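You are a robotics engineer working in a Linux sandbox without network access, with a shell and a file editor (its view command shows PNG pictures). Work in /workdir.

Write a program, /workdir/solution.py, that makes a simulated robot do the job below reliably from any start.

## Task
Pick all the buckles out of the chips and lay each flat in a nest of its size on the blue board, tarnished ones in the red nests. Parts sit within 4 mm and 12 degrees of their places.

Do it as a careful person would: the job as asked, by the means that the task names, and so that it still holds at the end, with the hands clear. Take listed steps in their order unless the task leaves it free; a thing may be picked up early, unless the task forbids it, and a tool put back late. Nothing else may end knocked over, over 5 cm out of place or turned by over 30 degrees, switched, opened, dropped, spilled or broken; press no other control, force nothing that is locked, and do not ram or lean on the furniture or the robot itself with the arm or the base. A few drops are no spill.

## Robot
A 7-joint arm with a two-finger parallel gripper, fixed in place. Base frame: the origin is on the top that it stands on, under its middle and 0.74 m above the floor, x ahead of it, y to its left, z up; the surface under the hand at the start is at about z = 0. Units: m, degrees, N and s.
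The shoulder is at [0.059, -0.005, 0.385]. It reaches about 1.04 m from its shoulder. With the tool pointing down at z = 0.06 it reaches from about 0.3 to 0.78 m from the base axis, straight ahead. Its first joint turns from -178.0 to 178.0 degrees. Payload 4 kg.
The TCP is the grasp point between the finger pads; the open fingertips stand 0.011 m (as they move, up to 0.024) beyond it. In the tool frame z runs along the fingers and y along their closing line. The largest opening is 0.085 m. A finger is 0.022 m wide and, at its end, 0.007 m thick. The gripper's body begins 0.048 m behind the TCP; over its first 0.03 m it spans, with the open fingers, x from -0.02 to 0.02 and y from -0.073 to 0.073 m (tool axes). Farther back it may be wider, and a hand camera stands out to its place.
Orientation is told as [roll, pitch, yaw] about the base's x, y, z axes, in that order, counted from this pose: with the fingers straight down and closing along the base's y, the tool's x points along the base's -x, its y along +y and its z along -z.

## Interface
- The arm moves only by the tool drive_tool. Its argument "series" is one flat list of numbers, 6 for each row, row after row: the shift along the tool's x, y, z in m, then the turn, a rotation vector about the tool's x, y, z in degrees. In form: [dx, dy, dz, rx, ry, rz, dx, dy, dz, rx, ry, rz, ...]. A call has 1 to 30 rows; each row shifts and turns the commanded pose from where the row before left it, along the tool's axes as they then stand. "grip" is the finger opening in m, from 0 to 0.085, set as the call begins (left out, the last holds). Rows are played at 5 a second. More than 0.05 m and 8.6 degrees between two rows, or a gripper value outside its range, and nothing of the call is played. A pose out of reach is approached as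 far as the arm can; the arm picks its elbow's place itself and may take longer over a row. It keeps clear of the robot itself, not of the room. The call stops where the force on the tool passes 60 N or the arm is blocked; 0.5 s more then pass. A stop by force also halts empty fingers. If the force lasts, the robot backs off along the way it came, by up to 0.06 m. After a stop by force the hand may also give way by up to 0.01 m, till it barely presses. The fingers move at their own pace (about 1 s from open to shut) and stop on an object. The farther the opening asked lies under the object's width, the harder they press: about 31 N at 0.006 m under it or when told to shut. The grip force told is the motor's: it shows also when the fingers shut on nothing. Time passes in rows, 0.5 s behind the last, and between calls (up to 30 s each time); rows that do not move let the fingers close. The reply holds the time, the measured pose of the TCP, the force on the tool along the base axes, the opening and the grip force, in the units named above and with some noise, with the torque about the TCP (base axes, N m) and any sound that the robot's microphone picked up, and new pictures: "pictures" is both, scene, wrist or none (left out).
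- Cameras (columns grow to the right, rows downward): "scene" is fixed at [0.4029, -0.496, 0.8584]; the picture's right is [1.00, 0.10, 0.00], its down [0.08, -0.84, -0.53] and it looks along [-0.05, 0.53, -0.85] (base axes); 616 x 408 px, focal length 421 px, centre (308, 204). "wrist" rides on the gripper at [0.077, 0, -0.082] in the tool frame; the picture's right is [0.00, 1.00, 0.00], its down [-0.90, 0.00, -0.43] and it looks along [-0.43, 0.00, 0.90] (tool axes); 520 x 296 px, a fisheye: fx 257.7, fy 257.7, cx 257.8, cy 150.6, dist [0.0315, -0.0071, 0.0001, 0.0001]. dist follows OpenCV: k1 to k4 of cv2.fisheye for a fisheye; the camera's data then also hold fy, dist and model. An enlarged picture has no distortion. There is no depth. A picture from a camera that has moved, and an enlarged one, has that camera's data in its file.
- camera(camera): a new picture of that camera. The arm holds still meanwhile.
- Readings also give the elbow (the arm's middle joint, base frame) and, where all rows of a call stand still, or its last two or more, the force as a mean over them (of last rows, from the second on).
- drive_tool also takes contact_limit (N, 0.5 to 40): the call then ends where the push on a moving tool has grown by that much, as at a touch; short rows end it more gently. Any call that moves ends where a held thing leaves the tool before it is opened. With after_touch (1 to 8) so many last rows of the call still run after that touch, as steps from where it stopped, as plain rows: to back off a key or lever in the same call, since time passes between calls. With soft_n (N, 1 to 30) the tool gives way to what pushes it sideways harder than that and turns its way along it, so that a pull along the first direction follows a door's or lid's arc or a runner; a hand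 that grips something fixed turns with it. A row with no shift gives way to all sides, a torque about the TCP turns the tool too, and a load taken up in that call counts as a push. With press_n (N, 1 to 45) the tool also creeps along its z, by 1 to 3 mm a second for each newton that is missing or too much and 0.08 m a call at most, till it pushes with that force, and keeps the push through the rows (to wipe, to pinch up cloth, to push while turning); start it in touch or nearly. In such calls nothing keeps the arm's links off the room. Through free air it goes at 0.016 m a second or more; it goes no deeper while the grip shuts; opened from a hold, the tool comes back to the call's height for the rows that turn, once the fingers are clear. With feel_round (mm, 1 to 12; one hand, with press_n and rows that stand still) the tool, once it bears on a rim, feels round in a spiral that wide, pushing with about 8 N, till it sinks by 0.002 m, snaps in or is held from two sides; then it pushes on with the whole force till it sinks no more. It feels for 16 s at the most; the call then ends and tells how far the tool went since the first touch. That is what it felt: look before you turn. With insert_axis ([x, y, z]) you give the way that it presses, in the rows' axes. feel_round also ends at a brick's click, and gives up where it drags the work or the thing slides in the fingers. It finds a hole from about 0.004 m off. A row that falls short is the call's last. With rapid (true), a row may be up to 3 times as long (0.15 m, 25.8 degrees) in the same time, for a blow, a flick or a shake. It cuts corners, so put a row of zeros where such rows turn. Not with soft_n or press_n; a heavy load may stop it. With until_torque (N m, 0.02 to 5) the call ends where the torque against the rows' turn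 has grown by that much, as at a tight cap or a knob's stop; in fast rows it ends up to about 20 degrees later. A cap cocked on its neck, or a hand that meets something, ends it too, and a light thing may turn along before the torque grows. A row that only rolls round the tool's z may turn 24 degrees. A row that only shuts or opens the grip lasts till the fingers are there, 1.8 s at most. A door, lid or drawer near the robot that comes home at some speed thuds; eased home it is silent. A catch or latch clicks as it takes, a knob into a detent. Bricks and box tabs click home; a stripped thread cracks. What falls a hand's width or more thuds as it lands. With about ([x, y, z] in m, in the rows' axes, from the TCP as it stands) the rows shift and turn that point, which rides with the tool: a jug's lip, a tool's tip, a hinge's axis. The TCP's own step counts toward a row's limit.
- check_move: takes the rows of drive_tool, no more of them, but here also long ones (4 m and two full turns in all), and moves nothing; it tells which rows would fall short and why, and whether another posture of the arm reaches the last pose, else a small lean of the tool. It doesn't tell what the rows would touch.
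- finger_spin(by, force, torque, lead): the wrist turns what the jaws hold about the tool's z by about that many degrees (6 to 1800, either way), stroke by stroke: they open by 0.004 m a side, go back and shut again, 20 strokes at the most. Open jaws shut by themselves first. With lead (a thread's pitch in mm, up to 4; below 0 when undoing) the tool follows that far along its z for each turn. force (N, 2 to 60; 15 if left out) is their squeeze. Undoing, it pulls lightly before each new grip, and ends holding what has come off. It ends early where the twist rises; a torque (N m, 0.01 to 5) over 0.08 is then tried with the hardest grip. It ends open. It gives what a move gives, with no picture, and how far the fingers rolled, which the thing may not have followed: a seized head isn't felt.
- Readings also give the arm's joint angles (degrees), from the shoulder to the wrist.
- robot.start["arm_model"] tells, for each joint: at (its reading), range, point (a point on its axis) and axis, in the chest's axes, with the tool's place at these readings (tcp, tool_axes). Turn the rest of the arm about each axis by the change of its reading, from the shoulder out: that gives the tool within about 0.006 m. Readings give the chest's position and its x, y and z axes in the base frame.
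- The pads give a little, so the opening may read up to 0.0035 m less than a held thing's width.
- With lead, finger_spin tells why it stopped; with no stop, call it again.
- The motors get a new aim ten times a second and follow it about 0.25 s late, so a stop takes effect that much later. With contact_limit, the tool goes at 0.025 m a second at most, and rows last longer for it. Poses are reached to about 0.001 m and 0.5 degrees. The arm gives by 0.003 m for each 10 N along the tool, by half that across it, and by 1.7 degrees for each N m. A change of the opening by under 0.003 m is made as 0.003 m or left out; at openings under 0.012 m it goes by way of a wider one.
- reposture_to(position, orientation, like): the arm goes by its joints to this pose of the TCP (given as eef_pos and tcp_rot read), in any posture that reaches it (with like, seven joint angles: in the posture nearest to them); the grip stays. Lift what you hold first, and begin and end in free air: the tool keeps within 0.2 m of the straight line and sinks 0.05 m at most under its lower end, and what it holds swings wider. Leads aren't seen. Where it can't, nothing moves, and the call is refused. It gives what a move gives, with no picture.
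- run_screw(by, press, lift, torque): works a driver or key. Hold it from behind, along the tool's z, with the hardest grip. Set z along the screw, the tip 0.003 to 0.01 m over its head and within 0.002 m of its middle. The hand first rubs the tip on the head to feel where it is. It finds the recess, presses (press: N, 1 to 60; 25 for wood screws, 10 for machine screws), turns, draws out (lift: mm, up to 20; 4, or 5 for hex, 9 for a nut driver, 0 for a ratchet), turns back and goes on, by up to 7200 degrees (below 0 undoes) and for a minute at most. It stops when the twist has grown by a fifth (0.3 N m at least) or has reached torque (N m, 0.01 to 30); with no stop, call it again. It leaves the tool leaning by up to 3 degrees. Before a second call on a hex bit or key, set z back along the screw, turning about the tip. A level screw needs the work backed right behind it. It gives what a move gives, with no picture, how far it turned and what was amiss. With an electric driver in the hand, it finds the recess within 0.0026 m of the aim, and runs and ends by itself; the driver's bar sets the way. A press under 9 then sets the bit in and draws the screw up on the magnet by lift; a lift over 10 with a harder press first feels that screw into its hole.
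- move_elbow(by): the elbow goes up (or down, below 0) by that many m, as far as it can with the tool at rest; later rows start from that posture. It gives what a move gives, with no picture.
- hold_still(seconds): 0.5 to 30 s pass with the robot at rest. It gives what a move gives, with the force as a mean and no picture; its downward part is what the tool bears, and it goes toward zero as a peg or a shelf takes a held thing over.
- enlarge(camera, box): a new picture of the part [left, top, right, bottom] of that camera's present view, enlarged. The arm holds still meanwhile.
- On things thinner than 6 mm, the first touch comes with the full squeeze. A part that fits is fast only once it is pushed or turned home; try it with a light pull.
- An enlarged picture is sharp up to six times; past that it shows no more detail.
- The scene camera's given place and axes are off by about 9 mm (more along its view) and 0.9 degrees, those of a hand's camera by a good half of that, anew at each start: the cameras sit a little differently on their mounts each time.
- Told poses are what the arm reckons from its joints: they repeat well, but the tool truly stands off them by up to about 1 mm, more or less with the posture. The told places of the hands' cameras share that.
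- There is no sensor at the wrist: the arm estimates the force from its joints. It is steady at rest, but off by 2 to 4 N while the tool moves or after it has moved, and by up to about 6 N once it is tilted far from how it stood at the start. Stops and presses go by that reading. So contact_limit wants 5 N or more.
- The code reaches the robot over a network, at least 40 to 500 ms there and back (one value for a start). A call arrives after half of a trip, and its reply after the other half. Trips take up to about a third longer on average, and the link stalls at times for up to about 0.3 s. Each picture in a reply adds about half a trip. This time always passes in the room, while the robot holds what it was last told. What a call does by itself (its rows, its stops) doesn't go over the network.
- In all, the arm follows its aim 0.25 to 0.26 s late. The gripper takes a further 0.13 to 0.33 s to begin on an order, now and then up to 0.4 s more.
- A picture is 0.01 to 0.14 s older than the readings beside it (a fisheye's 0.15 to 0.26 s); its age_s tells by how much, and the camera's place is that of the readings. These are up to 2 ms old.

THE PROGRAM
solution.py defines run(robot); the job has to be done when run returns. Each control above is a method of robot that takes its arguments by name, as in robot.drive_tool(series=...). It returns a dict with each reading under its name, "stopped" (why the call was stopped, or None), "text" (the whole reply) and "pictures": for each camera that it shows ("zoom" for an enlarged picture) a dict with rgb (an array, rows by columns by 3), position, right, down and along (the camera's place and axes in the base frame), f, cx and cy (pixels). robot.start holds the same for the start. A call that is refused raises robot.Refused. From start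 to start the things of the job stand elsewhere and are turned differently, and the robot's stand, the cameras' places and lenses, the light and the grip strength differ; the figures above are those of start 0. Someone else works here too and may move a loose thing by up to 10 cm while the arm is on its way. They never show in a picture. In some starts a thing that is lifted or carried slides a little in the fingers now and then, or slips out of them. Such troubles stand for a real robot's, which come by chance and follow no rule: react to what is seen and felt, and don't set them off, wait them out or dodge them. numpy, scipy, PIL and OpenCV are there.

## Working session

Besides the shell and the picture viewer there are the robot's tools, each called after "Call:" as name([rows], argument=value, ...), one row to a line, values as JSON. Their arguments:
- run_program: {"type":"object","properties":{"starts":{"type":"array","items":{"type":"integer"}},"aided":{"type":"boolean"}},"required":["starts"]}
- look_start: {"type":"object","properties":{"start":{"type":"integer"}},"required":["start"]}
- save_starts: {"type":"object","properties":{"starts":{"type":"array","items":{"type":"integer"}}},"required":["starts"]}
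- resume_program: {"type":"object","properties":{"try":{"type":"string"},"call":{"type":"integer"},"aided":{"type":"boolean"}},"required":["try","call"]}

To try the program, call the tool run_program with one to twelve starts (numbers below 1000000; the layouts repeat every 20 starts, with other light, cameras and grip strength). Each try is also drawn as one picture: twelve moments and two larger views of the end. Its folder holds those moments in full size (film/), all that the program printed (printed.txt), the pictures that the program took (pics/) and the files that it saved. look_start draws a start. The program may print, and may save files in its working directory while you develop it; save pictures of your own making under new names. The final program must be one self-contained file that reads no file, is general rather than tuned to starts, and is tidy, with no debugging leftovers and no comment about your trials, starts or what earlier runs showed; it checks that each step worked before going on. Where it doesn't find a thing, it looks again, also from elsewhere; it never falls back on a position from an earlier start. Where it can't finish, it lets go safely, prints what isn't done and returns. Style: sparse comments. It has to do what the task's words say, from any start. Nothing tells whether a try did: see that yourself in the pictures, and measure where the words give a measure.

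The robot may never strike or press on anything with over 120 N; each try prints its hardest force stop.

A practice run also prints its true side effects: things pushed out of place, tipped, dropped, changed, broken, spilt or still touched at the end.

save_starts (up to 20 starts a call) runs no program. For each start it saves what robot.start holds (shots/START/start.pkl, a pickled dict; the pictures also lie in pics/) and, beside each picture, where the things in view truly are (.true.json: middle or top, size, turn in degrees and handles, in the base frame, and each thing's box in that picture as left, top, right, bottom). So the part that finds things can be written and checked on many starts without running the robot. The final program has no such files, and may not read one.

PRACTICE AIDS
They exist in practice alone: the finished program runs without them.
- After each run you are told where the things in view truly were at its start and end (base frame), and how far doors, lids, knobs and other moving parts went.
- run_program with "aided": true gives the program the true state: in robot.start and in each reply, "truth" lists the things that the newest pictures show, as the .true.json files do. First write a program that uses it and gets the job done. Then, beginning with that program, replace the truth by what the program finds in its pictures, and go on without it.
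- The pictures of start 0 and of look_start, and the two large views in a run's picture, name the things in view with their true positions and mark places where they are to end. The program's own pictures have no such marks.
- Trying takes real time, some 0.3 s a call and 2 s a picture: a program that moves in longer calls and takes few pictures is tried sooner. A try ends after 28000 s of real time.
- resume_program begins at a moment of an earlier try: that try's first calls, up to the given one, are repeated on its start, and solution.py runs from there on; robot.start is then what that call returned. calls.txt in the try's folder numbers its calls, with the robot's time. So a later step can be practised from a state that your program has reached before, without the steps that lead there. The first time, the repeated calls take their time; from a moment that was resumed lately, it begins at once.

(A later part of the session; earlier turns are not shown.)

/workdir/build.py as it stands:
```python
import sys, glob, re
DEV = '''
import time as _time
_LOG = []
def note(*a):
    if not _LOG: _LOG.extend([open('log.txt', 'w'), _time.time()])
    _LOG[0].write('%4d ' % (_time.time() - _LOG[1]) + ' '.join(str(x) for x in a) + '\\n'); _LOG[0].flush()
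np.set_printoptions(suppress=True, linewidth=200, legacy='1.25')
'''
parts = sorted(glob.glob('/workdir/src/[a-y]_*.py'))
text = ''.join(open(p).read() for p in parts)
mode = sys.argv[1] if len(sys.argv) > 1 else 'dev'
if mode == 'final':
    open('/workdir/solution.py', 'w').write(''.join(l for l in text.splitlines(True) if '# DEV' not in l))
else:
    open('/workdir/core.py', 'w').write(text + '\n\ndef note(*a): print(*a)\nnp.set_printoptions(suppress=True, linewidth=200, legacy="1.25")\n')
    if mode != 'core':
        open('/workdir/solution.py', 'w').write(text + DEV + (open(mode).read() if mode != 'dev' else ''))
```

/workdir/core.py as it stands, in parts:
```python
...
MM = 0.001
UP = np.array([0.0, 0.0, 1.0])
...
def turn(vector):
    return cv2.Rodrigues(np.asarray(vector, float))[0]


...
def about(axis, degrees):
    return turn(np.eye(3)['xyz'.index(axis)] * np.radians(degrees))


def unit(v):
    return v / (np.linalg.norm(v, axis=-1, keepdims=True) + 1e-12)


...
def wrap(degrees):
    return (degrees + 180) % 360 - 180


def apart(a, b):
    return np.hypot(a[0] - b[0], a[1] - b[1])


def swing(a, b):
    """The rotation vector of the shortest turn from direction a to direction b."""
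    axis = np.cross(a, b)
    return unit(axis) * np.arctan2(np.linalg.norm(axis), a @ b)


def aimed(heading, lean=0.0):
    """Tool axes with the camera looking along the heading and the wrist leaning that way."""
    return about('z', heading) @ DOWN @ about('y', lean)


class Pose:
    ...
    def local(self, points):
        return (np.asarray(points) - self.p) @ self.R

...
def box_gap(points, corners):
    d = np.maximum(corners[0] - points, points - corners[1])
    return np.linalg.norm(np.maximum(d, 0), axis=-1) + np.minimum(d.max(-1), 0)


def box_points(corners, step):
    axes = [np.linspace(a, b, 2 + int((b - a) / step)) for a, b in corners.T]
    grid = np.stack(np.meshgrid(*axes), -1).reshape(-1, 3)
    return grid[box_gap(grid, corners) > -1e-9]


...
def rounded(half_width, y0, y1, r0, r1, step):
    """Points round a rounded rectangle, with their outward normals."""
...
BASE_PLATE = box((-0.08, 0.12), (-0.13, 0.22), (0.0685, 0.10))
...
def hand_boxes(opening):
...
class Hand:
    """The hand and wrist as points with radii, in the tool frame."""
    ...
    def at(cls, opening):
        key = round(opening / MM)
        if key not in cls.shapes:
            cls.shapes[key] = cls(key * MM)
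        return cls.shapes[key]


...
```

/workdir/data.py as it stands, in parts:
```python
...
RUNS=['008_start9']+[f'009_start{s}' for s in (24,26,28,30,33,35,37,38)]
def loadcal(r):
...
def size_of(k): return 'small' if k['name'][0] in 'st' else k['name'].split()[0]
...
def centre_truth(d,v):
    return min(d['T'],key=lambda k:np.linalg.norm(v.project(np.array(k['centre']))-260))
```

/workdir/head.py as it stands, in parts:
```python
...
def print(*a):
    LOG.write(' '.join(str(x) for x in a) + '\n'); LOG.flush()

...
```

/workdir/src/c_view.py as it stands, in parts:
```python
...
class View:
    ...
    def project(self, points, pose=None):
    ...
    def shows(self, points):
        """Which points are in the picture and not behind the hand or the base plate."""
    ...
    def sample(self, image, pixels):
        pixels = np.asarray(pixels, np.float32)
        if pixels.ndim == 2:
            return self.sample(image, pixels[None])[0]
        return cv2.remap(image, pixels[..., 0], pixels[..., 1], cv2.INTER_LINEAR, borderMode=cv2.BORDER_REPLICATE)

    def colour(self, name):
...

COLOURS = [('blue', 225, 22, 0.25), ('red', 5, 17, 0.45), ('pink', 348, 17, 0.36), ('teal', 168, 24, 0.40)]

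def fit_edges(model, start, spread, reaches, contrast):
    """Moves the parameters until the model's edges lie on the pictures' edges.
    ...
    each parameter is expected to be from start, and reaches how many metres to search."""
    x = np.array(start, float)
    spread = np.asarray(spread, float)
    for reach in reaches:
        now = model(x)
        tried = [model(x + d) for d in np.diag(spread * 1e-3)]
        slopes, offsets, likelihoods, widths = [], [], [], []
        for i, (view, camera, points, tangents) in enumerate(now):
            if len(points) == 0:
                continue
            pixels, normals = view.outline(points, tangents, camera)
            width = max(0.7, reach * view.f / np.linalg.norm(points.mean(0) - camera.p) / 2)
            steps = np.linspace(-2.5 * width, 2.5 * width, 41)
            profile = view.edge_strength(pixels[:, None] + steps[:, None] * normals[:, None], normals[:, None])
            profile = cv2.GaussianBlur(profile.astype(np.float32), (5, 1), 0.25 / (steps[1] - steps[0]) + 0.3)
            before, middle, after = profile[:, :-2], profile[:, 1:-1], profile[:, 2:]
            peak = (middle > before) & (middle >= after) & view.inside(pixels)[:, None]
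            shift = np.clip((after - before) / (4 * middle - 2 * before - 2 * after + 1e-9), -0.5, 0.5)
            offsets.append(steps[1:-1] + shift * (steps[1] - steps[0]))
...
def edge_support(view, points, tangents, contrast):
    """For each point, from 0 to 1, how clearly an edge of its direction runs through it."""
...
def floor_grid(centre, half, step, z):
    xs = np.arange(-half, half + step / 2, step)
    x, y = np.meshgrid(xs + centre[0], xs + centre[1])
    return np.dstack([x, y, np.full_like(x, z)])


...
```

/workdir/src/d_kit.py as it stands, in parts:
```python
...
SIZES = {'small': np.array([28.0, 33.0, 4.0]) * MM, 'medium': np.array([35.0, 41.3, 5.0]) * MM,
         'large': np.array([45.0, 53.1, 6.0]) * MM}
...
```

View /workdir/v/a.png

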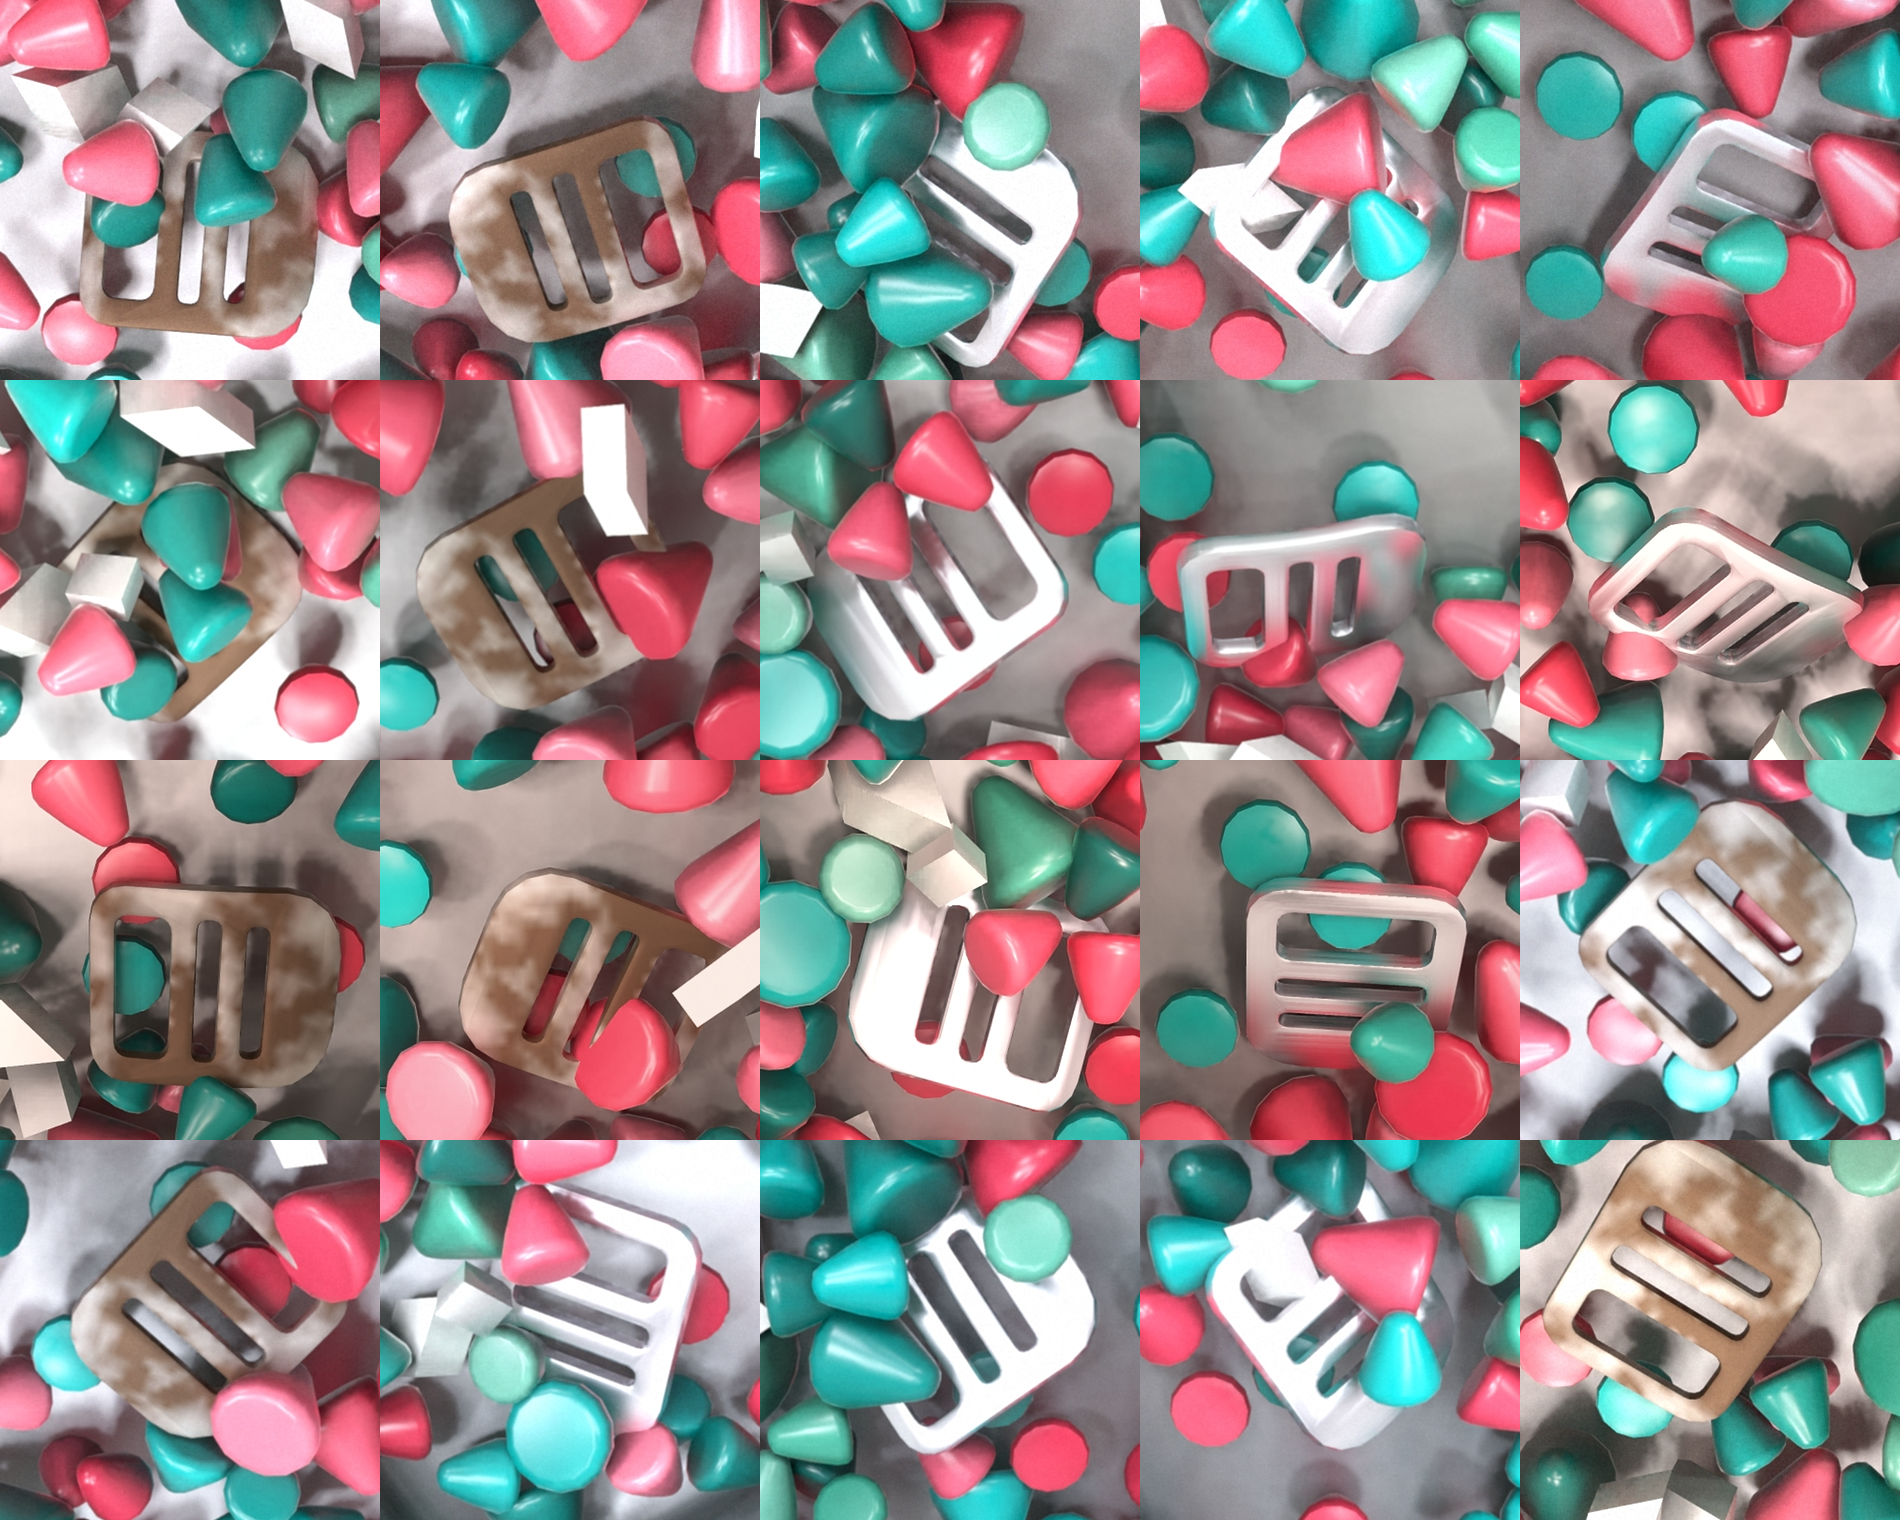

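```bash
cd /workdir; cat > src/e_buckle.py <<'EOF'
# ---------------------------------------------------------------- buckles

# Outline and slots of the large buckle in mm: half width, ends along y, corner radii. The tab is at +y.
CONTOURS = [(22.3, -26.5, 26.5, 8.1, 13.7), (15.2, 6.1, 11.15, 2.2, 2.2),
            (16.3, -4.3, 1.1, 2.2, 2.2), (16.2, -21.3, -9.3, 3.2, 3.2)]
METAL_CONTRAST = 0.035
MAP_STEP = 0.7 * MM
FLIPPED = Pose(R=about('y', 180))


class Shape:
    """The edges of a buckle, which is a slightly arched plate."""

    def __init__(self, size):
        loops = [rounded(*contour, 1.8) for contour in CONTOURS]
        flat = np.vstack([points for points, _ in loops])
        normals = np.vstack([n * (1 if i == 0 else -1) for i, (_, n) in enumerate(loops)])
        along = flat[:, 1] / 26.5
        self.scale = SIZES[size][0] / 45
        self.upper = np.c_[flat, 2.4 - 2.0 * along ** 2 - 0.63 * along ** 4] * self.scale
        self.lower = self.upper - 2.7 * self.scale * UP
        self.normals = np.c_[normals, np.zeros(len(flat))]
        self.tangents = np.cross(UP, self.normals)
        self.outer = np.arange(len(flat)) < len(loops[0][0])
        self.metal = self.upper - 1.6 * self.scale * self.normals
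        self.rim = np.vstack([self.upper[self.outer], self.lower[self.outer]])


SHAPES = {size: Shape(size) for size in SIZES}


class Buckle:
    def __init__(self, size, pose):
        self.size, self.pose, self.shape = size, pose, SHAPES[size]
        self.score, self.covered, self.brown = 0.0, 0.0, 0.0

    def exposed(self, view):
        """Which edge points the picture could show, and which of them are not under a chip."""
        metal = self.pose(self.shape.metal)
        shown = view.shows(metal) & view.shows(self.pose(self.shape.upper))
        return shown, shown & (view.sample(view.colour('chip'), view.project(metal)) < 0.5)

    def faces(self, view):
        shape = self.shape
        return (shape.upper, shape.lower) if self.pose.local(view.pose.p)[2] > 0 else (shape.lower, shape.upper)

    def edges(self, view):
        near, far = self.faces(view)
        free = self.exposed(view)[1]
        wall = free & ((unit(self.pose.local(view.pose.p) - far) * self.shape.normals).sum(1) > 0.25)
        return np.vstack([near[free], far[wall]]), np.vstack([self.shape.tangents[free], self.shape.tangents[wall]])

    def fit(self, views, reaches, shift=0.003, depth=0.003, tilt=0.2):
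        edges = [(view, view.pose, *self.edges(view)) for view in views]

        def moved(x):
            return Pose(self.pose.p + x[:3], turn(x[3:]) @ self.pose.R)

        def model(x):
            pose = moved(x)
            return [(view, camera, pose(points), tangents @ pose.R.T) for view, camera, points, tangents in edges]

        self.pose = moved(fit_edges(model, np.zeros(6), [shift, shift, depth, tilt, tilt, 0.15],
                                    np.array(reaches) * MM, METAL_CONTRAST))
        return self.judge(views)

    def judge(self, views):
        """Scores the pose from below 0 to about 1 by the edges that the pictures show at it."""
        scores, covered, brown = [], [], []
        for view in views:
            shown, free = self.exposed(view)
            tangents = self.shape.tangents[free] @ self.pose.R.T
            near, far = (edge_support(view, self.pose(face[free]), tangents, METAL_CONTRAST) for face in self.faces(view))
            wall = (unit(self.pose.local(view.pose.p)) * self.shape.normals[free]).sum(1) > 0
            support = np.where(wall, np.maximum(near, (near + 2 * far) / 3), near)
            scores.append((1.4 * (support - 0.3).sum() - 0.08 * (shown & ~free).sum()) / max(shown.sum(), 0.7 * len(shown)))
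            covered.append(1 - free.sum() / max(shown.sum(), 1))
            brown.append(view.sample(view.colour('brown'), view.project(self.pose(self.shape.metal[free]))).mean()
                         if free.any() else 0)
        self.score, self.covered, self.brown = np.mean(scores), np.mean(covered), np.mean(brown)
        return self

    @property
    def kind(self):
        return 'tarnished' if self.size == 'small' and self.brown > 0.2 else self.size

    def __repr__(self):  # DEV
        return f'<{self.kind} {(self.pose.p / MM).round(1)} yaw {self.pose.yaw:.1f} tilt {self.pose.tilt:.1f} s {self.score:.2f} c {self.covered:.2f} b {self.brown:.2f}>'  # DEV


def direction_field(view, grid):
    """The picture's edges on the grid, as strength times the cosine and sine of twice their direction."""
    pixels = view.project(grid)
    blur = max(0.5, 0.35 * np.linalg.norm(pixels[1, 0] - pixels[0, 0]))
    image = view.sample(cv2.GaussianBlur(np.log(view.rgb.astype(np.float32) + 20), (0, 0), blur), pixels)
    gy, gx = np.gradient(image, axis=(0, 1))
    field = np.dstack([(gx * gx - gy * gy).mean(2), 2 * (gx * gy).mean(2)])
    energy = (gx * gx + gy * gy).mean(2)
    field /= (energy + 0.15 * cv2.GaussianBlur(energy, (0, 0), 2) + 0.05 ** 2)[..., None]
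    coloured = np.maximum(view.colour('chip'), view.colour('board'))
    open_to_view = view.shows(grid.reshape(-1, 3)).reshape(grid.shape[:2])
    return field * (open_to_view * (1 - cv2.erode(view.sample(coloured, pixels), np.ones((3, 3)))))[..., None]


def templates(size, slanted):
    """Maps from a buckle's plane to the grid, for all turns and, if slanted, foreshortenings."""
    squeezes = [(1, 0)] + [(0.87, a) for a in range(0, 180, 45)] * slanted + [(0.74, a) for a in range(0, 180, 30)] * slanted
    for (factor, direction), yaw in itertools.product(squeezes, range(0, 360, 6 if size == 'small' else 5)):
        along = about('z', direction)[:2, 0]
        yield (np.eye(2) - (1 - factor) * np.outer(along, along)) @ about('z', yaw)[:2, :2]


def poses_for(shape, mapping, centre, eye):
    """The level pose for a plain turn, else the two tilted ones that look like the mapping from the eye."""
    u, factors, vt = np.linalg.svd(mapping)
    level = np.eye(3)
    level[:2, :2] = u @ vt
    if factors[1] > 0.99:
        return [Pose(centre - shape.scale * UP, level)]
    sight, axis = unit(eye - centre), np.r_[u[:, 0], 0]
    facing = turn(swing(UP, sight))
    slant = np.arccos(np.clip(factors[1] * np.sqrt(1 - (sight[:2] @ u[:, 1]) ** 2), 0, 1))
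    return [Pose(centre - shape.scale * UP, facing @ turn(axis * s * slant) @ level) for s in (-1, 1)]


def search(view, centre, half, sizes, slanted=('small',), places=12, choices=2):
    """The buckles that the picture shows round the centre, the clearest first."""
    grid = floor_grid(centre, half + 0.036, MAP_STEP, centre[2])
    count, side = len(grid), fft.next_fast_len(len(grid), True)
    spectrum = fft.rfft2(cv2.GaussianBlur(direction_field(view, grid), (0, 0), 0.7).astype(np.float32).transpose(2, 0, 1), (side, side))
    margin = int(0.036 / MAP_STEP)
    inner = (slice(margin, count - margin),) * 2
    proposals = []
    for size in sizes:
        shape, mappings = SHAPES[size], list(templates(size, size in slanted))
        best, which = np.full((2, count - 2 * margin, count - 2 * margin), -1.0), np.zeros((2, *grid[inner].shape[:2]), int)
        for index, mapping in enumerate(mappings):
            tangents = unit(shape.tangents[:, :2] @ mapping.T)
            column, row = np.round(-shape.upper[:, :2] @ mapping.T / MAP_STEP).astype(int).T
            stamp = np.zeros((2, side, side), np.float32)
            stamp[:, row, column] = tangents[:, 1] ** 2 - tangents[:, 0] ** 2, -2 * tangents[:, 0] * tangents[:, 1]
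            score = fft.irfft2((spectrum * fft.rfft2(stamp)).sum(0), (side, side))[inner] / len(tangents)
            layer = int(np.linalg.det(mapping) < 0.99)
            which[layer][score > best[layer]] = index
            np.maximum(best[layer], score, out=best[layer])
        for scores, indices in zip(best, which):
            for row, column in zip(*np.nonzero((scores == cv2.dilate(scores, np.ones((5, 5)))) & (scores > 0.09))):
                proposals.append((scores[row, column] * (shape.scale / MM) ** 0.5, size,
                                  mappings[indices[row, column]], grid[inner][row, column]))
    proposals.sort(key=lambda proposal: -proposal[0])
    found, tried = [], []
    for _, size, mapping, place in proposals:
        if len(tried) >= places * choices:
            break
        if (sum(apart(place, other) < 0.012 for other in tried) >= choices
                or any(b.score > 0.55 and apart(place, b.pose.p) < 0.6 * SIZES[b.size][1] for b in found)):
            continue
        tried.append(place)
        for pose in poses_for(SHAPES[size], mapping, place, view.pose.p):
            found.append(Buckle(size, pose).fit([view], (1.3, 1.0, 0.8), depth=0.002))
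            found[-1].fit([view], (0.7, 0.5), depth=0.002)
    return distinct(found)


def distinct(buckles):
    kept = []
    for buckle in sorted(buckles, key=lambda b: -b.score):
        if all(apart(buckle.pose.p, k.pose.p) > 0.35 * (SIZES[k.size][0] + SIZES[buckle.size][0]) for k in kept):
            kept.append(buckle)
    return kept


EOF
python3 - <<'EOF'
s=open('/workdir/src/c_view.py').read()
s=s.replace("('teal', 168, 24, 0.40)]","('teal', 168, 24, 0.40),\n           ('brown', 29, 13, 0.27)]")
s=s.replace("""        pixels = np.asarray(pixels, np.float32)
""","""        pixels = np.asarray(pixels, np.float32)
        if pixels.size == 0:
            return np.zeros(pixels.shape[:-1] + image.shape[2:])
""")
s=s.replace("""    if len(points) == 0:
        return np.zeros(0)
""","")
open('/workdir/src/c_view.py','w').write(s)
EOF
python3 build.py core; cat > t9.py <<'EOF'
from data import *
import time,sys
def tilecentre(v,z=0.019):
    d=v.pose.R@np.r_[(260-v.centre)/v.f,1]; return v.pose.p+d*(z-v.pose.p[2])/d[2]
def job(r):
    d=loadcal(r); t=time.time(); F=[]
    for v in d['V']['tile']:
        F+=search(v,tilecentre(v),0.085,list(SIZES),places=14)
    F=distinct(F); out=[];fp=[]
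    for k in d['T']:
        m=[b for b in F if apart(b.pose.p,k['centre'])<0.008]
        if not m: out.append(f"MISS({k['name'][0]},{k['tilt']})"); continue
        b=m[0]; bad=abs(wrap(b.pose.yaw-k['yaw']))>12 or b.kind!=k['name'].split()[0]
        out.append(f"{b.score:.2f}"+(f"({k['name'][0]},{k['tilt']}/{b.pose.tilt:.0f},c{b.covered:.1f},b{b.brown:.1f})" if b.score<.5 or bad or k['name'][0]=='t' else '')+('BAD' if bad else ''))
    fp=[round(float(b.score),2) for b in F if all(apart(b.pose.p,k['centre'])>=0.008 for k in d['T'])][:5]
    return f"{r} {time.time()-t:.0f}s "+' '.join(sorted(out))+f' FP {fp}'
if __name__=='__main__':
    from multiprocessing import Pool
    cv2.setNumThreads(1)
    for s in Pool(2).imap(job,RUNS): print(s,flush=True)
EOF
OMP_NUM_THREADS=1 python3 t9.py
```

```text
008_start9 8s 0.38(t,32/34,c0.2,b0.2)BAD 0.42(t,3/5,c0.1,b0.2)BAD 0.69 0.75 0.76 0.80 0.80 0.81 0.82 0.86 0.86 0.87 0.87 0.87 0.88 0.89 FP [0.24, 0.17, 0.17, 0.17, 0.17]
009_start24 8s 0.33(s,28/19,c0.5,b0.0) 0.41(t,29/29,c0.2,b0.3) 0.47(s,22/35,c0.3,b0.0) 0.47(s,34/36,c0.3,b0.0) 0.56(t,0/3,c0.0,b0.4) 0.74 0.80 0.80 0.80 0.82 0.82 0.82 0.83 0.89 0.90 0.91 FP [0.2, 0.18, 0.18, 0.17, 0.17]
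009_start26 8s 0.36(s,36/40,c0.1,b0.0) 0.46(t,1/11,c0.1,b0.4) 0.53 0.70 0.70 0.75 0.78 0.80 0.84 0.85 0.86 0.86 0.88 0.90 0.94 MISS(t,0) FP [0.26, 0.23, 0.22, 0.2, 0.19]
009_start28 8s 0.49(s,30/33,c0.2,b0.0) 0.52(t,4/5,c0.2,b0.5) 0.64 0.67(t,1/2,c0.0,b0.5) 0.79 0.80 0.80 0.80 0.81 0.83 0.84 0.85 0.85 0.87 0.89 0.90 FP [0.27, 0.23, 0.22, 0.22, 0.21]
009_start30 8s 0.38(s,34/35,c0.3,b0.0) 0.40(t,3/5,c0.1,b0.2) 0.52 0.52 0.65(t,4/7,c0.0,b0.2) 0.68 0.75 0.78 0.80 0.80 0.82 0.83 0.84 0.85 0.85 0.91 FP [0.2, 0.19, 0.19, 0.19, 0.19]
009_start33 8s 0.56(t,32/33,c0.1,b0.4) 0.60 0.67(t,2/1,c0.0,b0.5) 0.74 0.76 0.81 0.82 0.83 0.84 0.84 0.86 0.88 0.89 0.89 0.91 MISS(s,18) FP [0.39, 0.2, 0.19, 0.18, 0.17]
009_start35 8s 0.41(s,31/9,c0.3,b0.0) 0.45(t,3/3,c0.2,b0.3) 0.67(t,0/1,c0.0,b0.3) 0.82 0.83 0.84 0.85 0.85 0.86 0.88 0.89 0.89 0.91 0.91 0.92 0.93 FP [0.22, 0.21, 0.2, 0.19, 0.19]
009_start37 8s 0.40(s,29/15,c0.3,b0.0) 0.41(t,30/28,c0.2,b0.4) 0.46(t,0/3,c0.1,b0.4) 0.60 0.70 0.77 0.79 0.79 0.80 0.80 0.82 0.84 0.88 0.89 0.91 0.91 FP [0.22, 0.21, 0.2, 0.18, 0.18]
009_start38 8s 0.42(t,34/36,c0.3,b0.4) 0.61(t,0/1,c0.0,b0.4) 0.73 0.74 0.74 0.75 0.79 0.81 0.83 0.83 0.84 0.86 0.87 0.87 0.90 0.92 FP [0.38, 0.23, 0.22, 0.2, 0.18]
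```

```bash
cd /workdir; cat > t10.py <<'EOF'
from data import *
import time
def tilecentre(v,z=0.017):
    d=v.pose.R@np.r_[(260-v.centre)/v.f,1]; return v.pose.p+d*(z-v.pose.p[2])/d[2]
def job(r):
    d=loadcal(r); out=[]
    def cast(v):
        m=(cv2.dilate(v.colour('chip'),np.ones((7,7)))<.5)&(v.rgb.max(2)<245)&(v.rgb.min(2)>60)
        x=np.log(v.rgb[m].astype(float)); return np.median(x[:,:2]-x[:,2:],0)
    c=np.array([cast(v) for v in d['V']['tile']]); n=c.mean(0)
    out.append(f"{r} cast {n.round(2)} +- {c.std(0).round(3)} close {np.array([cast(v) for v in d['V']['close']]).mean(0).round(2)}")
    for v,w in zip(d['V']['close'],d['V']['close2']):
        k=centre_truth(d,v); t=time.time()
        F=search(v,tilecentre(v),0.014,[size_of(k)],places=3,choices=3)
        if not F: out.append('  none'); continue
        b=F[0]; e=lambda b:f"{((b.pose.p-k['centre'])/MM).round(1)} y{wrap(b.pose.yaw-k['yaw']):.0f} t{b.pose.tilt:.0f} s{b.score:.2f}"
        s1=e(b); b.fit([v,w],(1.5,1,.7)); b.fit([v,w],(.6,.4))
        px=np.log(v.sample(v.rgb,v.project(b.pose(b.shape.metal[b.exposed(v)[1]]))).astype(float)+1); y=px[:,:2]-px[:,2:]-n
        if k['tilt']>5 or k['name'][0]=='t' or r==RUNS[1]: out.append(f"  {k['name'][0]}{k['tilt']:3d} c{b.covered:.1f} {s1} | {e(b)} y{np.minimum(y[:,0]/2,y[:,1]).mean():.2f}")
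    return '\n'.join(out)
if __name__=='__main__':
    from multiprocessing import Pool
    cv2.setNumThreads(1)
    for s in Pool(2).imap(job,RUNS): print(s,flush=True)
EOF
OMP_NUM_THREADS=1 python3 t10.py
```

```text
008_start9 cast [-0.12 -0.07] +- [0.005 0.009] close [-0.09 -0.07]
  t 32 c0.2 [ 0.2 -0.6 -1.4] y-5 t33 s0.28 | [ 0.3 -0.   0.2] y-4 t33 s0.39 y0.12
  t  3 c0.2 [ 0.5  0.3 -0.1] y1 t1 s0.55 | [ 0.4  0.4 -0.6] y1 t2 s0.51 y0.11
009_start24 cast [-0.01 -0.01] +- [0.006 0.015] close [ 0.01 -0.02]
  t 29 c0.2 [ 0.9 -0.8 -1.3] y1 t37 s0.35 | [ 0.2 -0.1  0.4] y1 t30 s0.36 y0.10
  t  0 c0.0 [ 0.6 -0.2  0.7] y1 t1 s0.77 | [ 0.6 -0.3  1. ] y1 t0 s0.77 y0.11
  s 28 c0.4 [ 1.5 -2.4  3.1] y0 t14 s0.23 | [ 1.  -1.1  1.5] y0 t15 s0.12 y-0.05
  s 34 c0.2 [ 0.1 -0.4  0.2] y-1 t33 s0.46 | [ 0.1 -0.4 -1.1] y-1 t32 s0.43 y-0.03
  s 22 c0.4 [ 0.1 -0.2  0.5] y-2 t19 s0.27 | [ 0.3 -0.1 -0.2] y-2 t22 s0.32 y-0.02
  l  1 c0.0 [ 0.1 -0.3 -0.1] y-0 t1 s0.87 | [ 0.  -0.6  1.2] y0 t1 s0.83 y-0.01
  m  0 c0.0 [ 0.2 -0.6  0.5] y0 t1 s0.85 | [ 0.2 -0.6 -0.1] y1 t1 s0.85 y-0.01
  s  1 c0.0 [ 0.1 -0.6  0.4] y0 t1 s0.85 | [ 0.1 -0.5  1.2] y0 t1 s0.81 y-0.02
009_start26 cast [0.   0.01] +- [0.006 0.008] close [0.02 0.  ]
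  t  0 c0.3 [1.2 0.5 2.1] y-0 t6 s0.26 | [1.2 0.6 0.3] y0 t2 s0.19 y0.10
  t  1 c0.1 [0.7 0.8 0.9] y-0 t3 s0.48 | [ 0.7  0.9 -0.4] y-0 t1 s0.47 y0.11
  s 35 c0.2 [0.4 0.2 1. ] y-0 t34 s0.45 | [ 0.6  0.4 -0.8] y-0 t34 s0.49 y-0.04
  s 36 c0.3 [0.4 4.8 1.5] y-176 t48 s0.18 | [0.1 4.7 3.1] y-176 t49 s0.06 y-0.02
009_start28 cast [0.13 0.05] +- [0.007 0.015] close [0.15 0.04]
  s 33 c0.1 [ 0.  -1.3 -0.9] y4 t32 s0.70 | [ 0.2 -1.2  0.2] y4 t33 s0.58 y-0.03
  t  1 c0.0 [ 0.  -1.   0.4] y0 t1 s0.80 | [ 0.  -0.7  0.4] y0 t1 s0.66 y0.11
  t  4 c0.2 [ 0.6 -0.3  0.4] y-0 t4 s0.58 | [ 0.6 -0.3 -0.5] y-1 t4 s0.50 y0.11
  s 30 c0.3 [ 0.2 -0.3 -0.7] y-0 t35 s0.51 | [-0.1 -1.1  0.1] y-0 t29 s0.46 y-0.04
  s 21 c0.2 [ 0.2 -0.3  0.2] y-0 t23 s0.57 | [ 0.2 -0.4 -0.4] y-0 t22 s0.58 y-0.03
009_start30 cast [-0.08 -0.05] +- [0.005 0.007] close [-0.07 -0.05]
  t  4 c0.0 [-0.  -0.3  0.5] y-1 t4 s0.65 | [-0.1 -0.3  1.3] y-1 t3 s0.61 y0.11
  t  3 c0.1 [-0.1 -0.2  0.1] y-0 t2 s0.55 | [-0.1 -0.1 -0.1] y-0 t3 s0.61 y0.11
  s 24 c0.2 [-0.  -1.1  0.3] y2 t15 s0.38 | [-0.3 -0.9  1.7] y1 t19 s0.36 y-0.01
  s 29 c0.3 [-0.5 -0.9  0.7] y-1 t26 s0.42 | [-0.7 -0.5 -0.8] y-1 t29 s0.49 y0.00
  s 34 c0.3 [-0.3 -0.2  0.1] y-1 t37 s0.35 | [-0.4 -0.5 -0.3] y-1 t34 s0.31 y-0.00
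009_start33 cast [0.09 0.05] +- [0.007 0.009] close [0.11 0.04]
  t  2 c0.0 [-0.8  0.5  0.5] y0 t2 s0.70 | [-0.6  0.5  0.3] y1 t2 s0.69 y0.11
  t 32 c0.1 [-0.2  0.4  1.3] y-4 t33 s0.52 | [-0.4  0.3  0.8] y-4 t32 s0.49 y0.10
  s 18 c0.2 [-0.3  0.3 -1.1] y2 t19 s0.40 | [-0.3  0.3 -0.9] y2 t18 s0.41 y-0.04
  s 30 c0.3 [-0.3 -0.9 -1. ] y-3 t27 s0.43 | [-0.4 -1.   1.1] y-3 t32 s0.34 y-0.04
009_start35 cast [-0.06 -0.03] +- [0.008 0.009] close [-0.05 -0.04]
  t  0 c0.0 [-0.6  0.8  0.6] y0 t1 s0.72 | [-0.5  0.8  0.5] y0 t0 s0.67 y0.11
  t  3 c0.2 [-0.1 -0.1  0. ] y1 t1 s0.61 | [-0.   0.1 -0.1] y1 t3 s0.53 y0.11
  s 31 c0.3 [0.6 1.3 0.7] y-0 t31 s0.42 | [ 0.3  1.5 -0.2] y-0 t30 s0.31 y-0.02
009_start37 cast [0.02 0.02] +- [0.007 0.009] close [0.03 0.01]
  s 31 c0.2 [ 0.2 -0.6  0.3] y0 t31 s0.60 | [ 0.2 -0.6 -0.4] y0 t31 s0.58 y-0.03
  t 30 c0.2 [ 0.2  0.2 -0.4] y-3 t31 s0.56 | [0.  0.4 1.1] y-3 t31 s0.39 y0.12
  t  0 c0.1 [ 0.4 -0.6  1.1] y0 t1 s0.63 | [ 0.4 -0.6  0.6] y-0 t1 s0.59 y0.12
  s 29 c0.4 [1.1 0.  1.2] y-0 t26 s0.40 | [ 1.  -0.7  1.5] y0 t20 s0.31 y-0.05
009_start38 cast [ 0.01 -0.  ] +- [0.005 0.01 ] close [ 0.02 -0.01]
  s 18 c0.1 [ 0.8 -0.5 -0.2] y-2 t17 s0.73 | [ 0.8 -0.5 -0.3] y-1 t18 s0.69 y-0.02
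  s 13 c0.0 [ 0.2 -0.1 -0.1] y0 t12 s0.78 | [ 0.1 -0.  -0.5] y0 t12 s0.79 y-0.01
  t  0 c0.0 [ 0.4 -0.1  0.3] y-0 t0 s0.68 | [0.4 0.  0.8] y-1 t0 s0.64 y0.10
  t 34 c0.3 [ 0.5 -0.3  0.5] y-1 t35 s0.42 | [ 0.5 -0.4 -0.6] y-1 t34 s0.30 y0.11
```

```bash
cd /workdir; cat > t11.py <<'EOF'
from data import *
H=Hand.at(0.028); P=np.vstack([box_points(b,0.002) for b in hand_boxes(0.028)])
for lean,ref in ((35,(.113,.116,.121,.124)),(50,(.103,.106,.113,.118)),(60,(.091,.097,.106,.113)),(70,(.073,.087,.094,.109))):
    o=[]
    for z in (.03,.036,.042,.048):
        for x in np.arange(.14,.05,-.0005):
            if box_gap(Pose((x,.12,z),aimed(0,lean))(P),BASE_PLATE).min()<.002: break
        o.append(round(x,4))
    print(lean,o,ref)
EOF
python3 t11.py; python3 - <<'EOF'
import sys; sys.path.insert(0,'/workdir')
from data import *
# hue of red nests and pink chips after balance
for r in RUNS[::2]:
    d=loadcal(r); v=d['V']['tile'][1]
    m=(cv2.dilate(v.colour('chip'),np.ones((7,7)))<.5)&(v.rgb.max(2)<245)&(v.rgb.min(2)>60)
    x=np.log(v.rgb[m].astype(float)); g=np.exp(-np.median(x-x.mean(1,keepdims=True),0))
    def hs(v,mask):
        h=cv2.cvtColor((v.rgb*g/255).astype(np.float32),cv2.COLOR_RGB2HSV)[cv2.erode(mask,np.ones((5,5)))>0]
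        return np.percentile(wrap(h[:,0]),[2,20,50,80,98]).round(0),np.percentile(h[:,1],[2,50]).round(2)
    w=max(d['V']['board'],key=lambda v:v.colour('red').sum())
    print(r,'chips',*hs(v,v.colour('pink')),'nest',*hs(w,w.colour('red')),'teal',*hs(v,v.colour('teal')))
EOF
```

```text
35 [0.1155, 0.116, 0.12, 0.1245] (0.113, 0.116, 0.121, 0.124)
50 [0.104, 0.1055, 0.112, 0.1195] (0.103, 0.106, 0.113, 0.118)
60 [0.092, 0.0995, 0.1045, 0.115] (0.091, 0.097, 0.106, 0.113)
70 [0.0745, 0.0875, 0.094, 0.1085] (0.073, 0.087, 0.094, 0.109)
008_start9 chips [-13. -11. -10.  -9.  -7.] [0.43 0.6 ] nest [-0.  2.  3.  4.  5.] [0.5  0.56] teal [160. 171. 175. 177. 178.] [0.42 0.69]
009_start26 chips [-13. -12. -10.  -9.  -7.] [0.42 0.6 ] nest [2. 3. 3. 3. 4.] [0.48 0.52] teal [161. 172. 176. 178. 179.] [0.45 0.71]
009_start30 chips [-13. -12. -10.  -9.  -7.] [0.43 0.6 ] nest [1. 3. 4. 5. 5.] [0.5  0.56] teal [160. 171. 176. 177. 178.] [0.44 0.71]
009_start35 chips [-13. -12. -10.  -9.  -8.] [0.41 0.6 ] nest [1. 2. 3. 3. 4.] [0.51 0.57] teal [161. 170. 176. 177. 178.] [0.43 0.7 ]
009_start38 chips [-13. -11. -10.  -9.  -7.] [0.4 0.6] nest [1. 4. 5. 6. 6.] [0.44 0.49] teal [161. 171. 176. 177. 178.] [0.44 0.7 ]
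```

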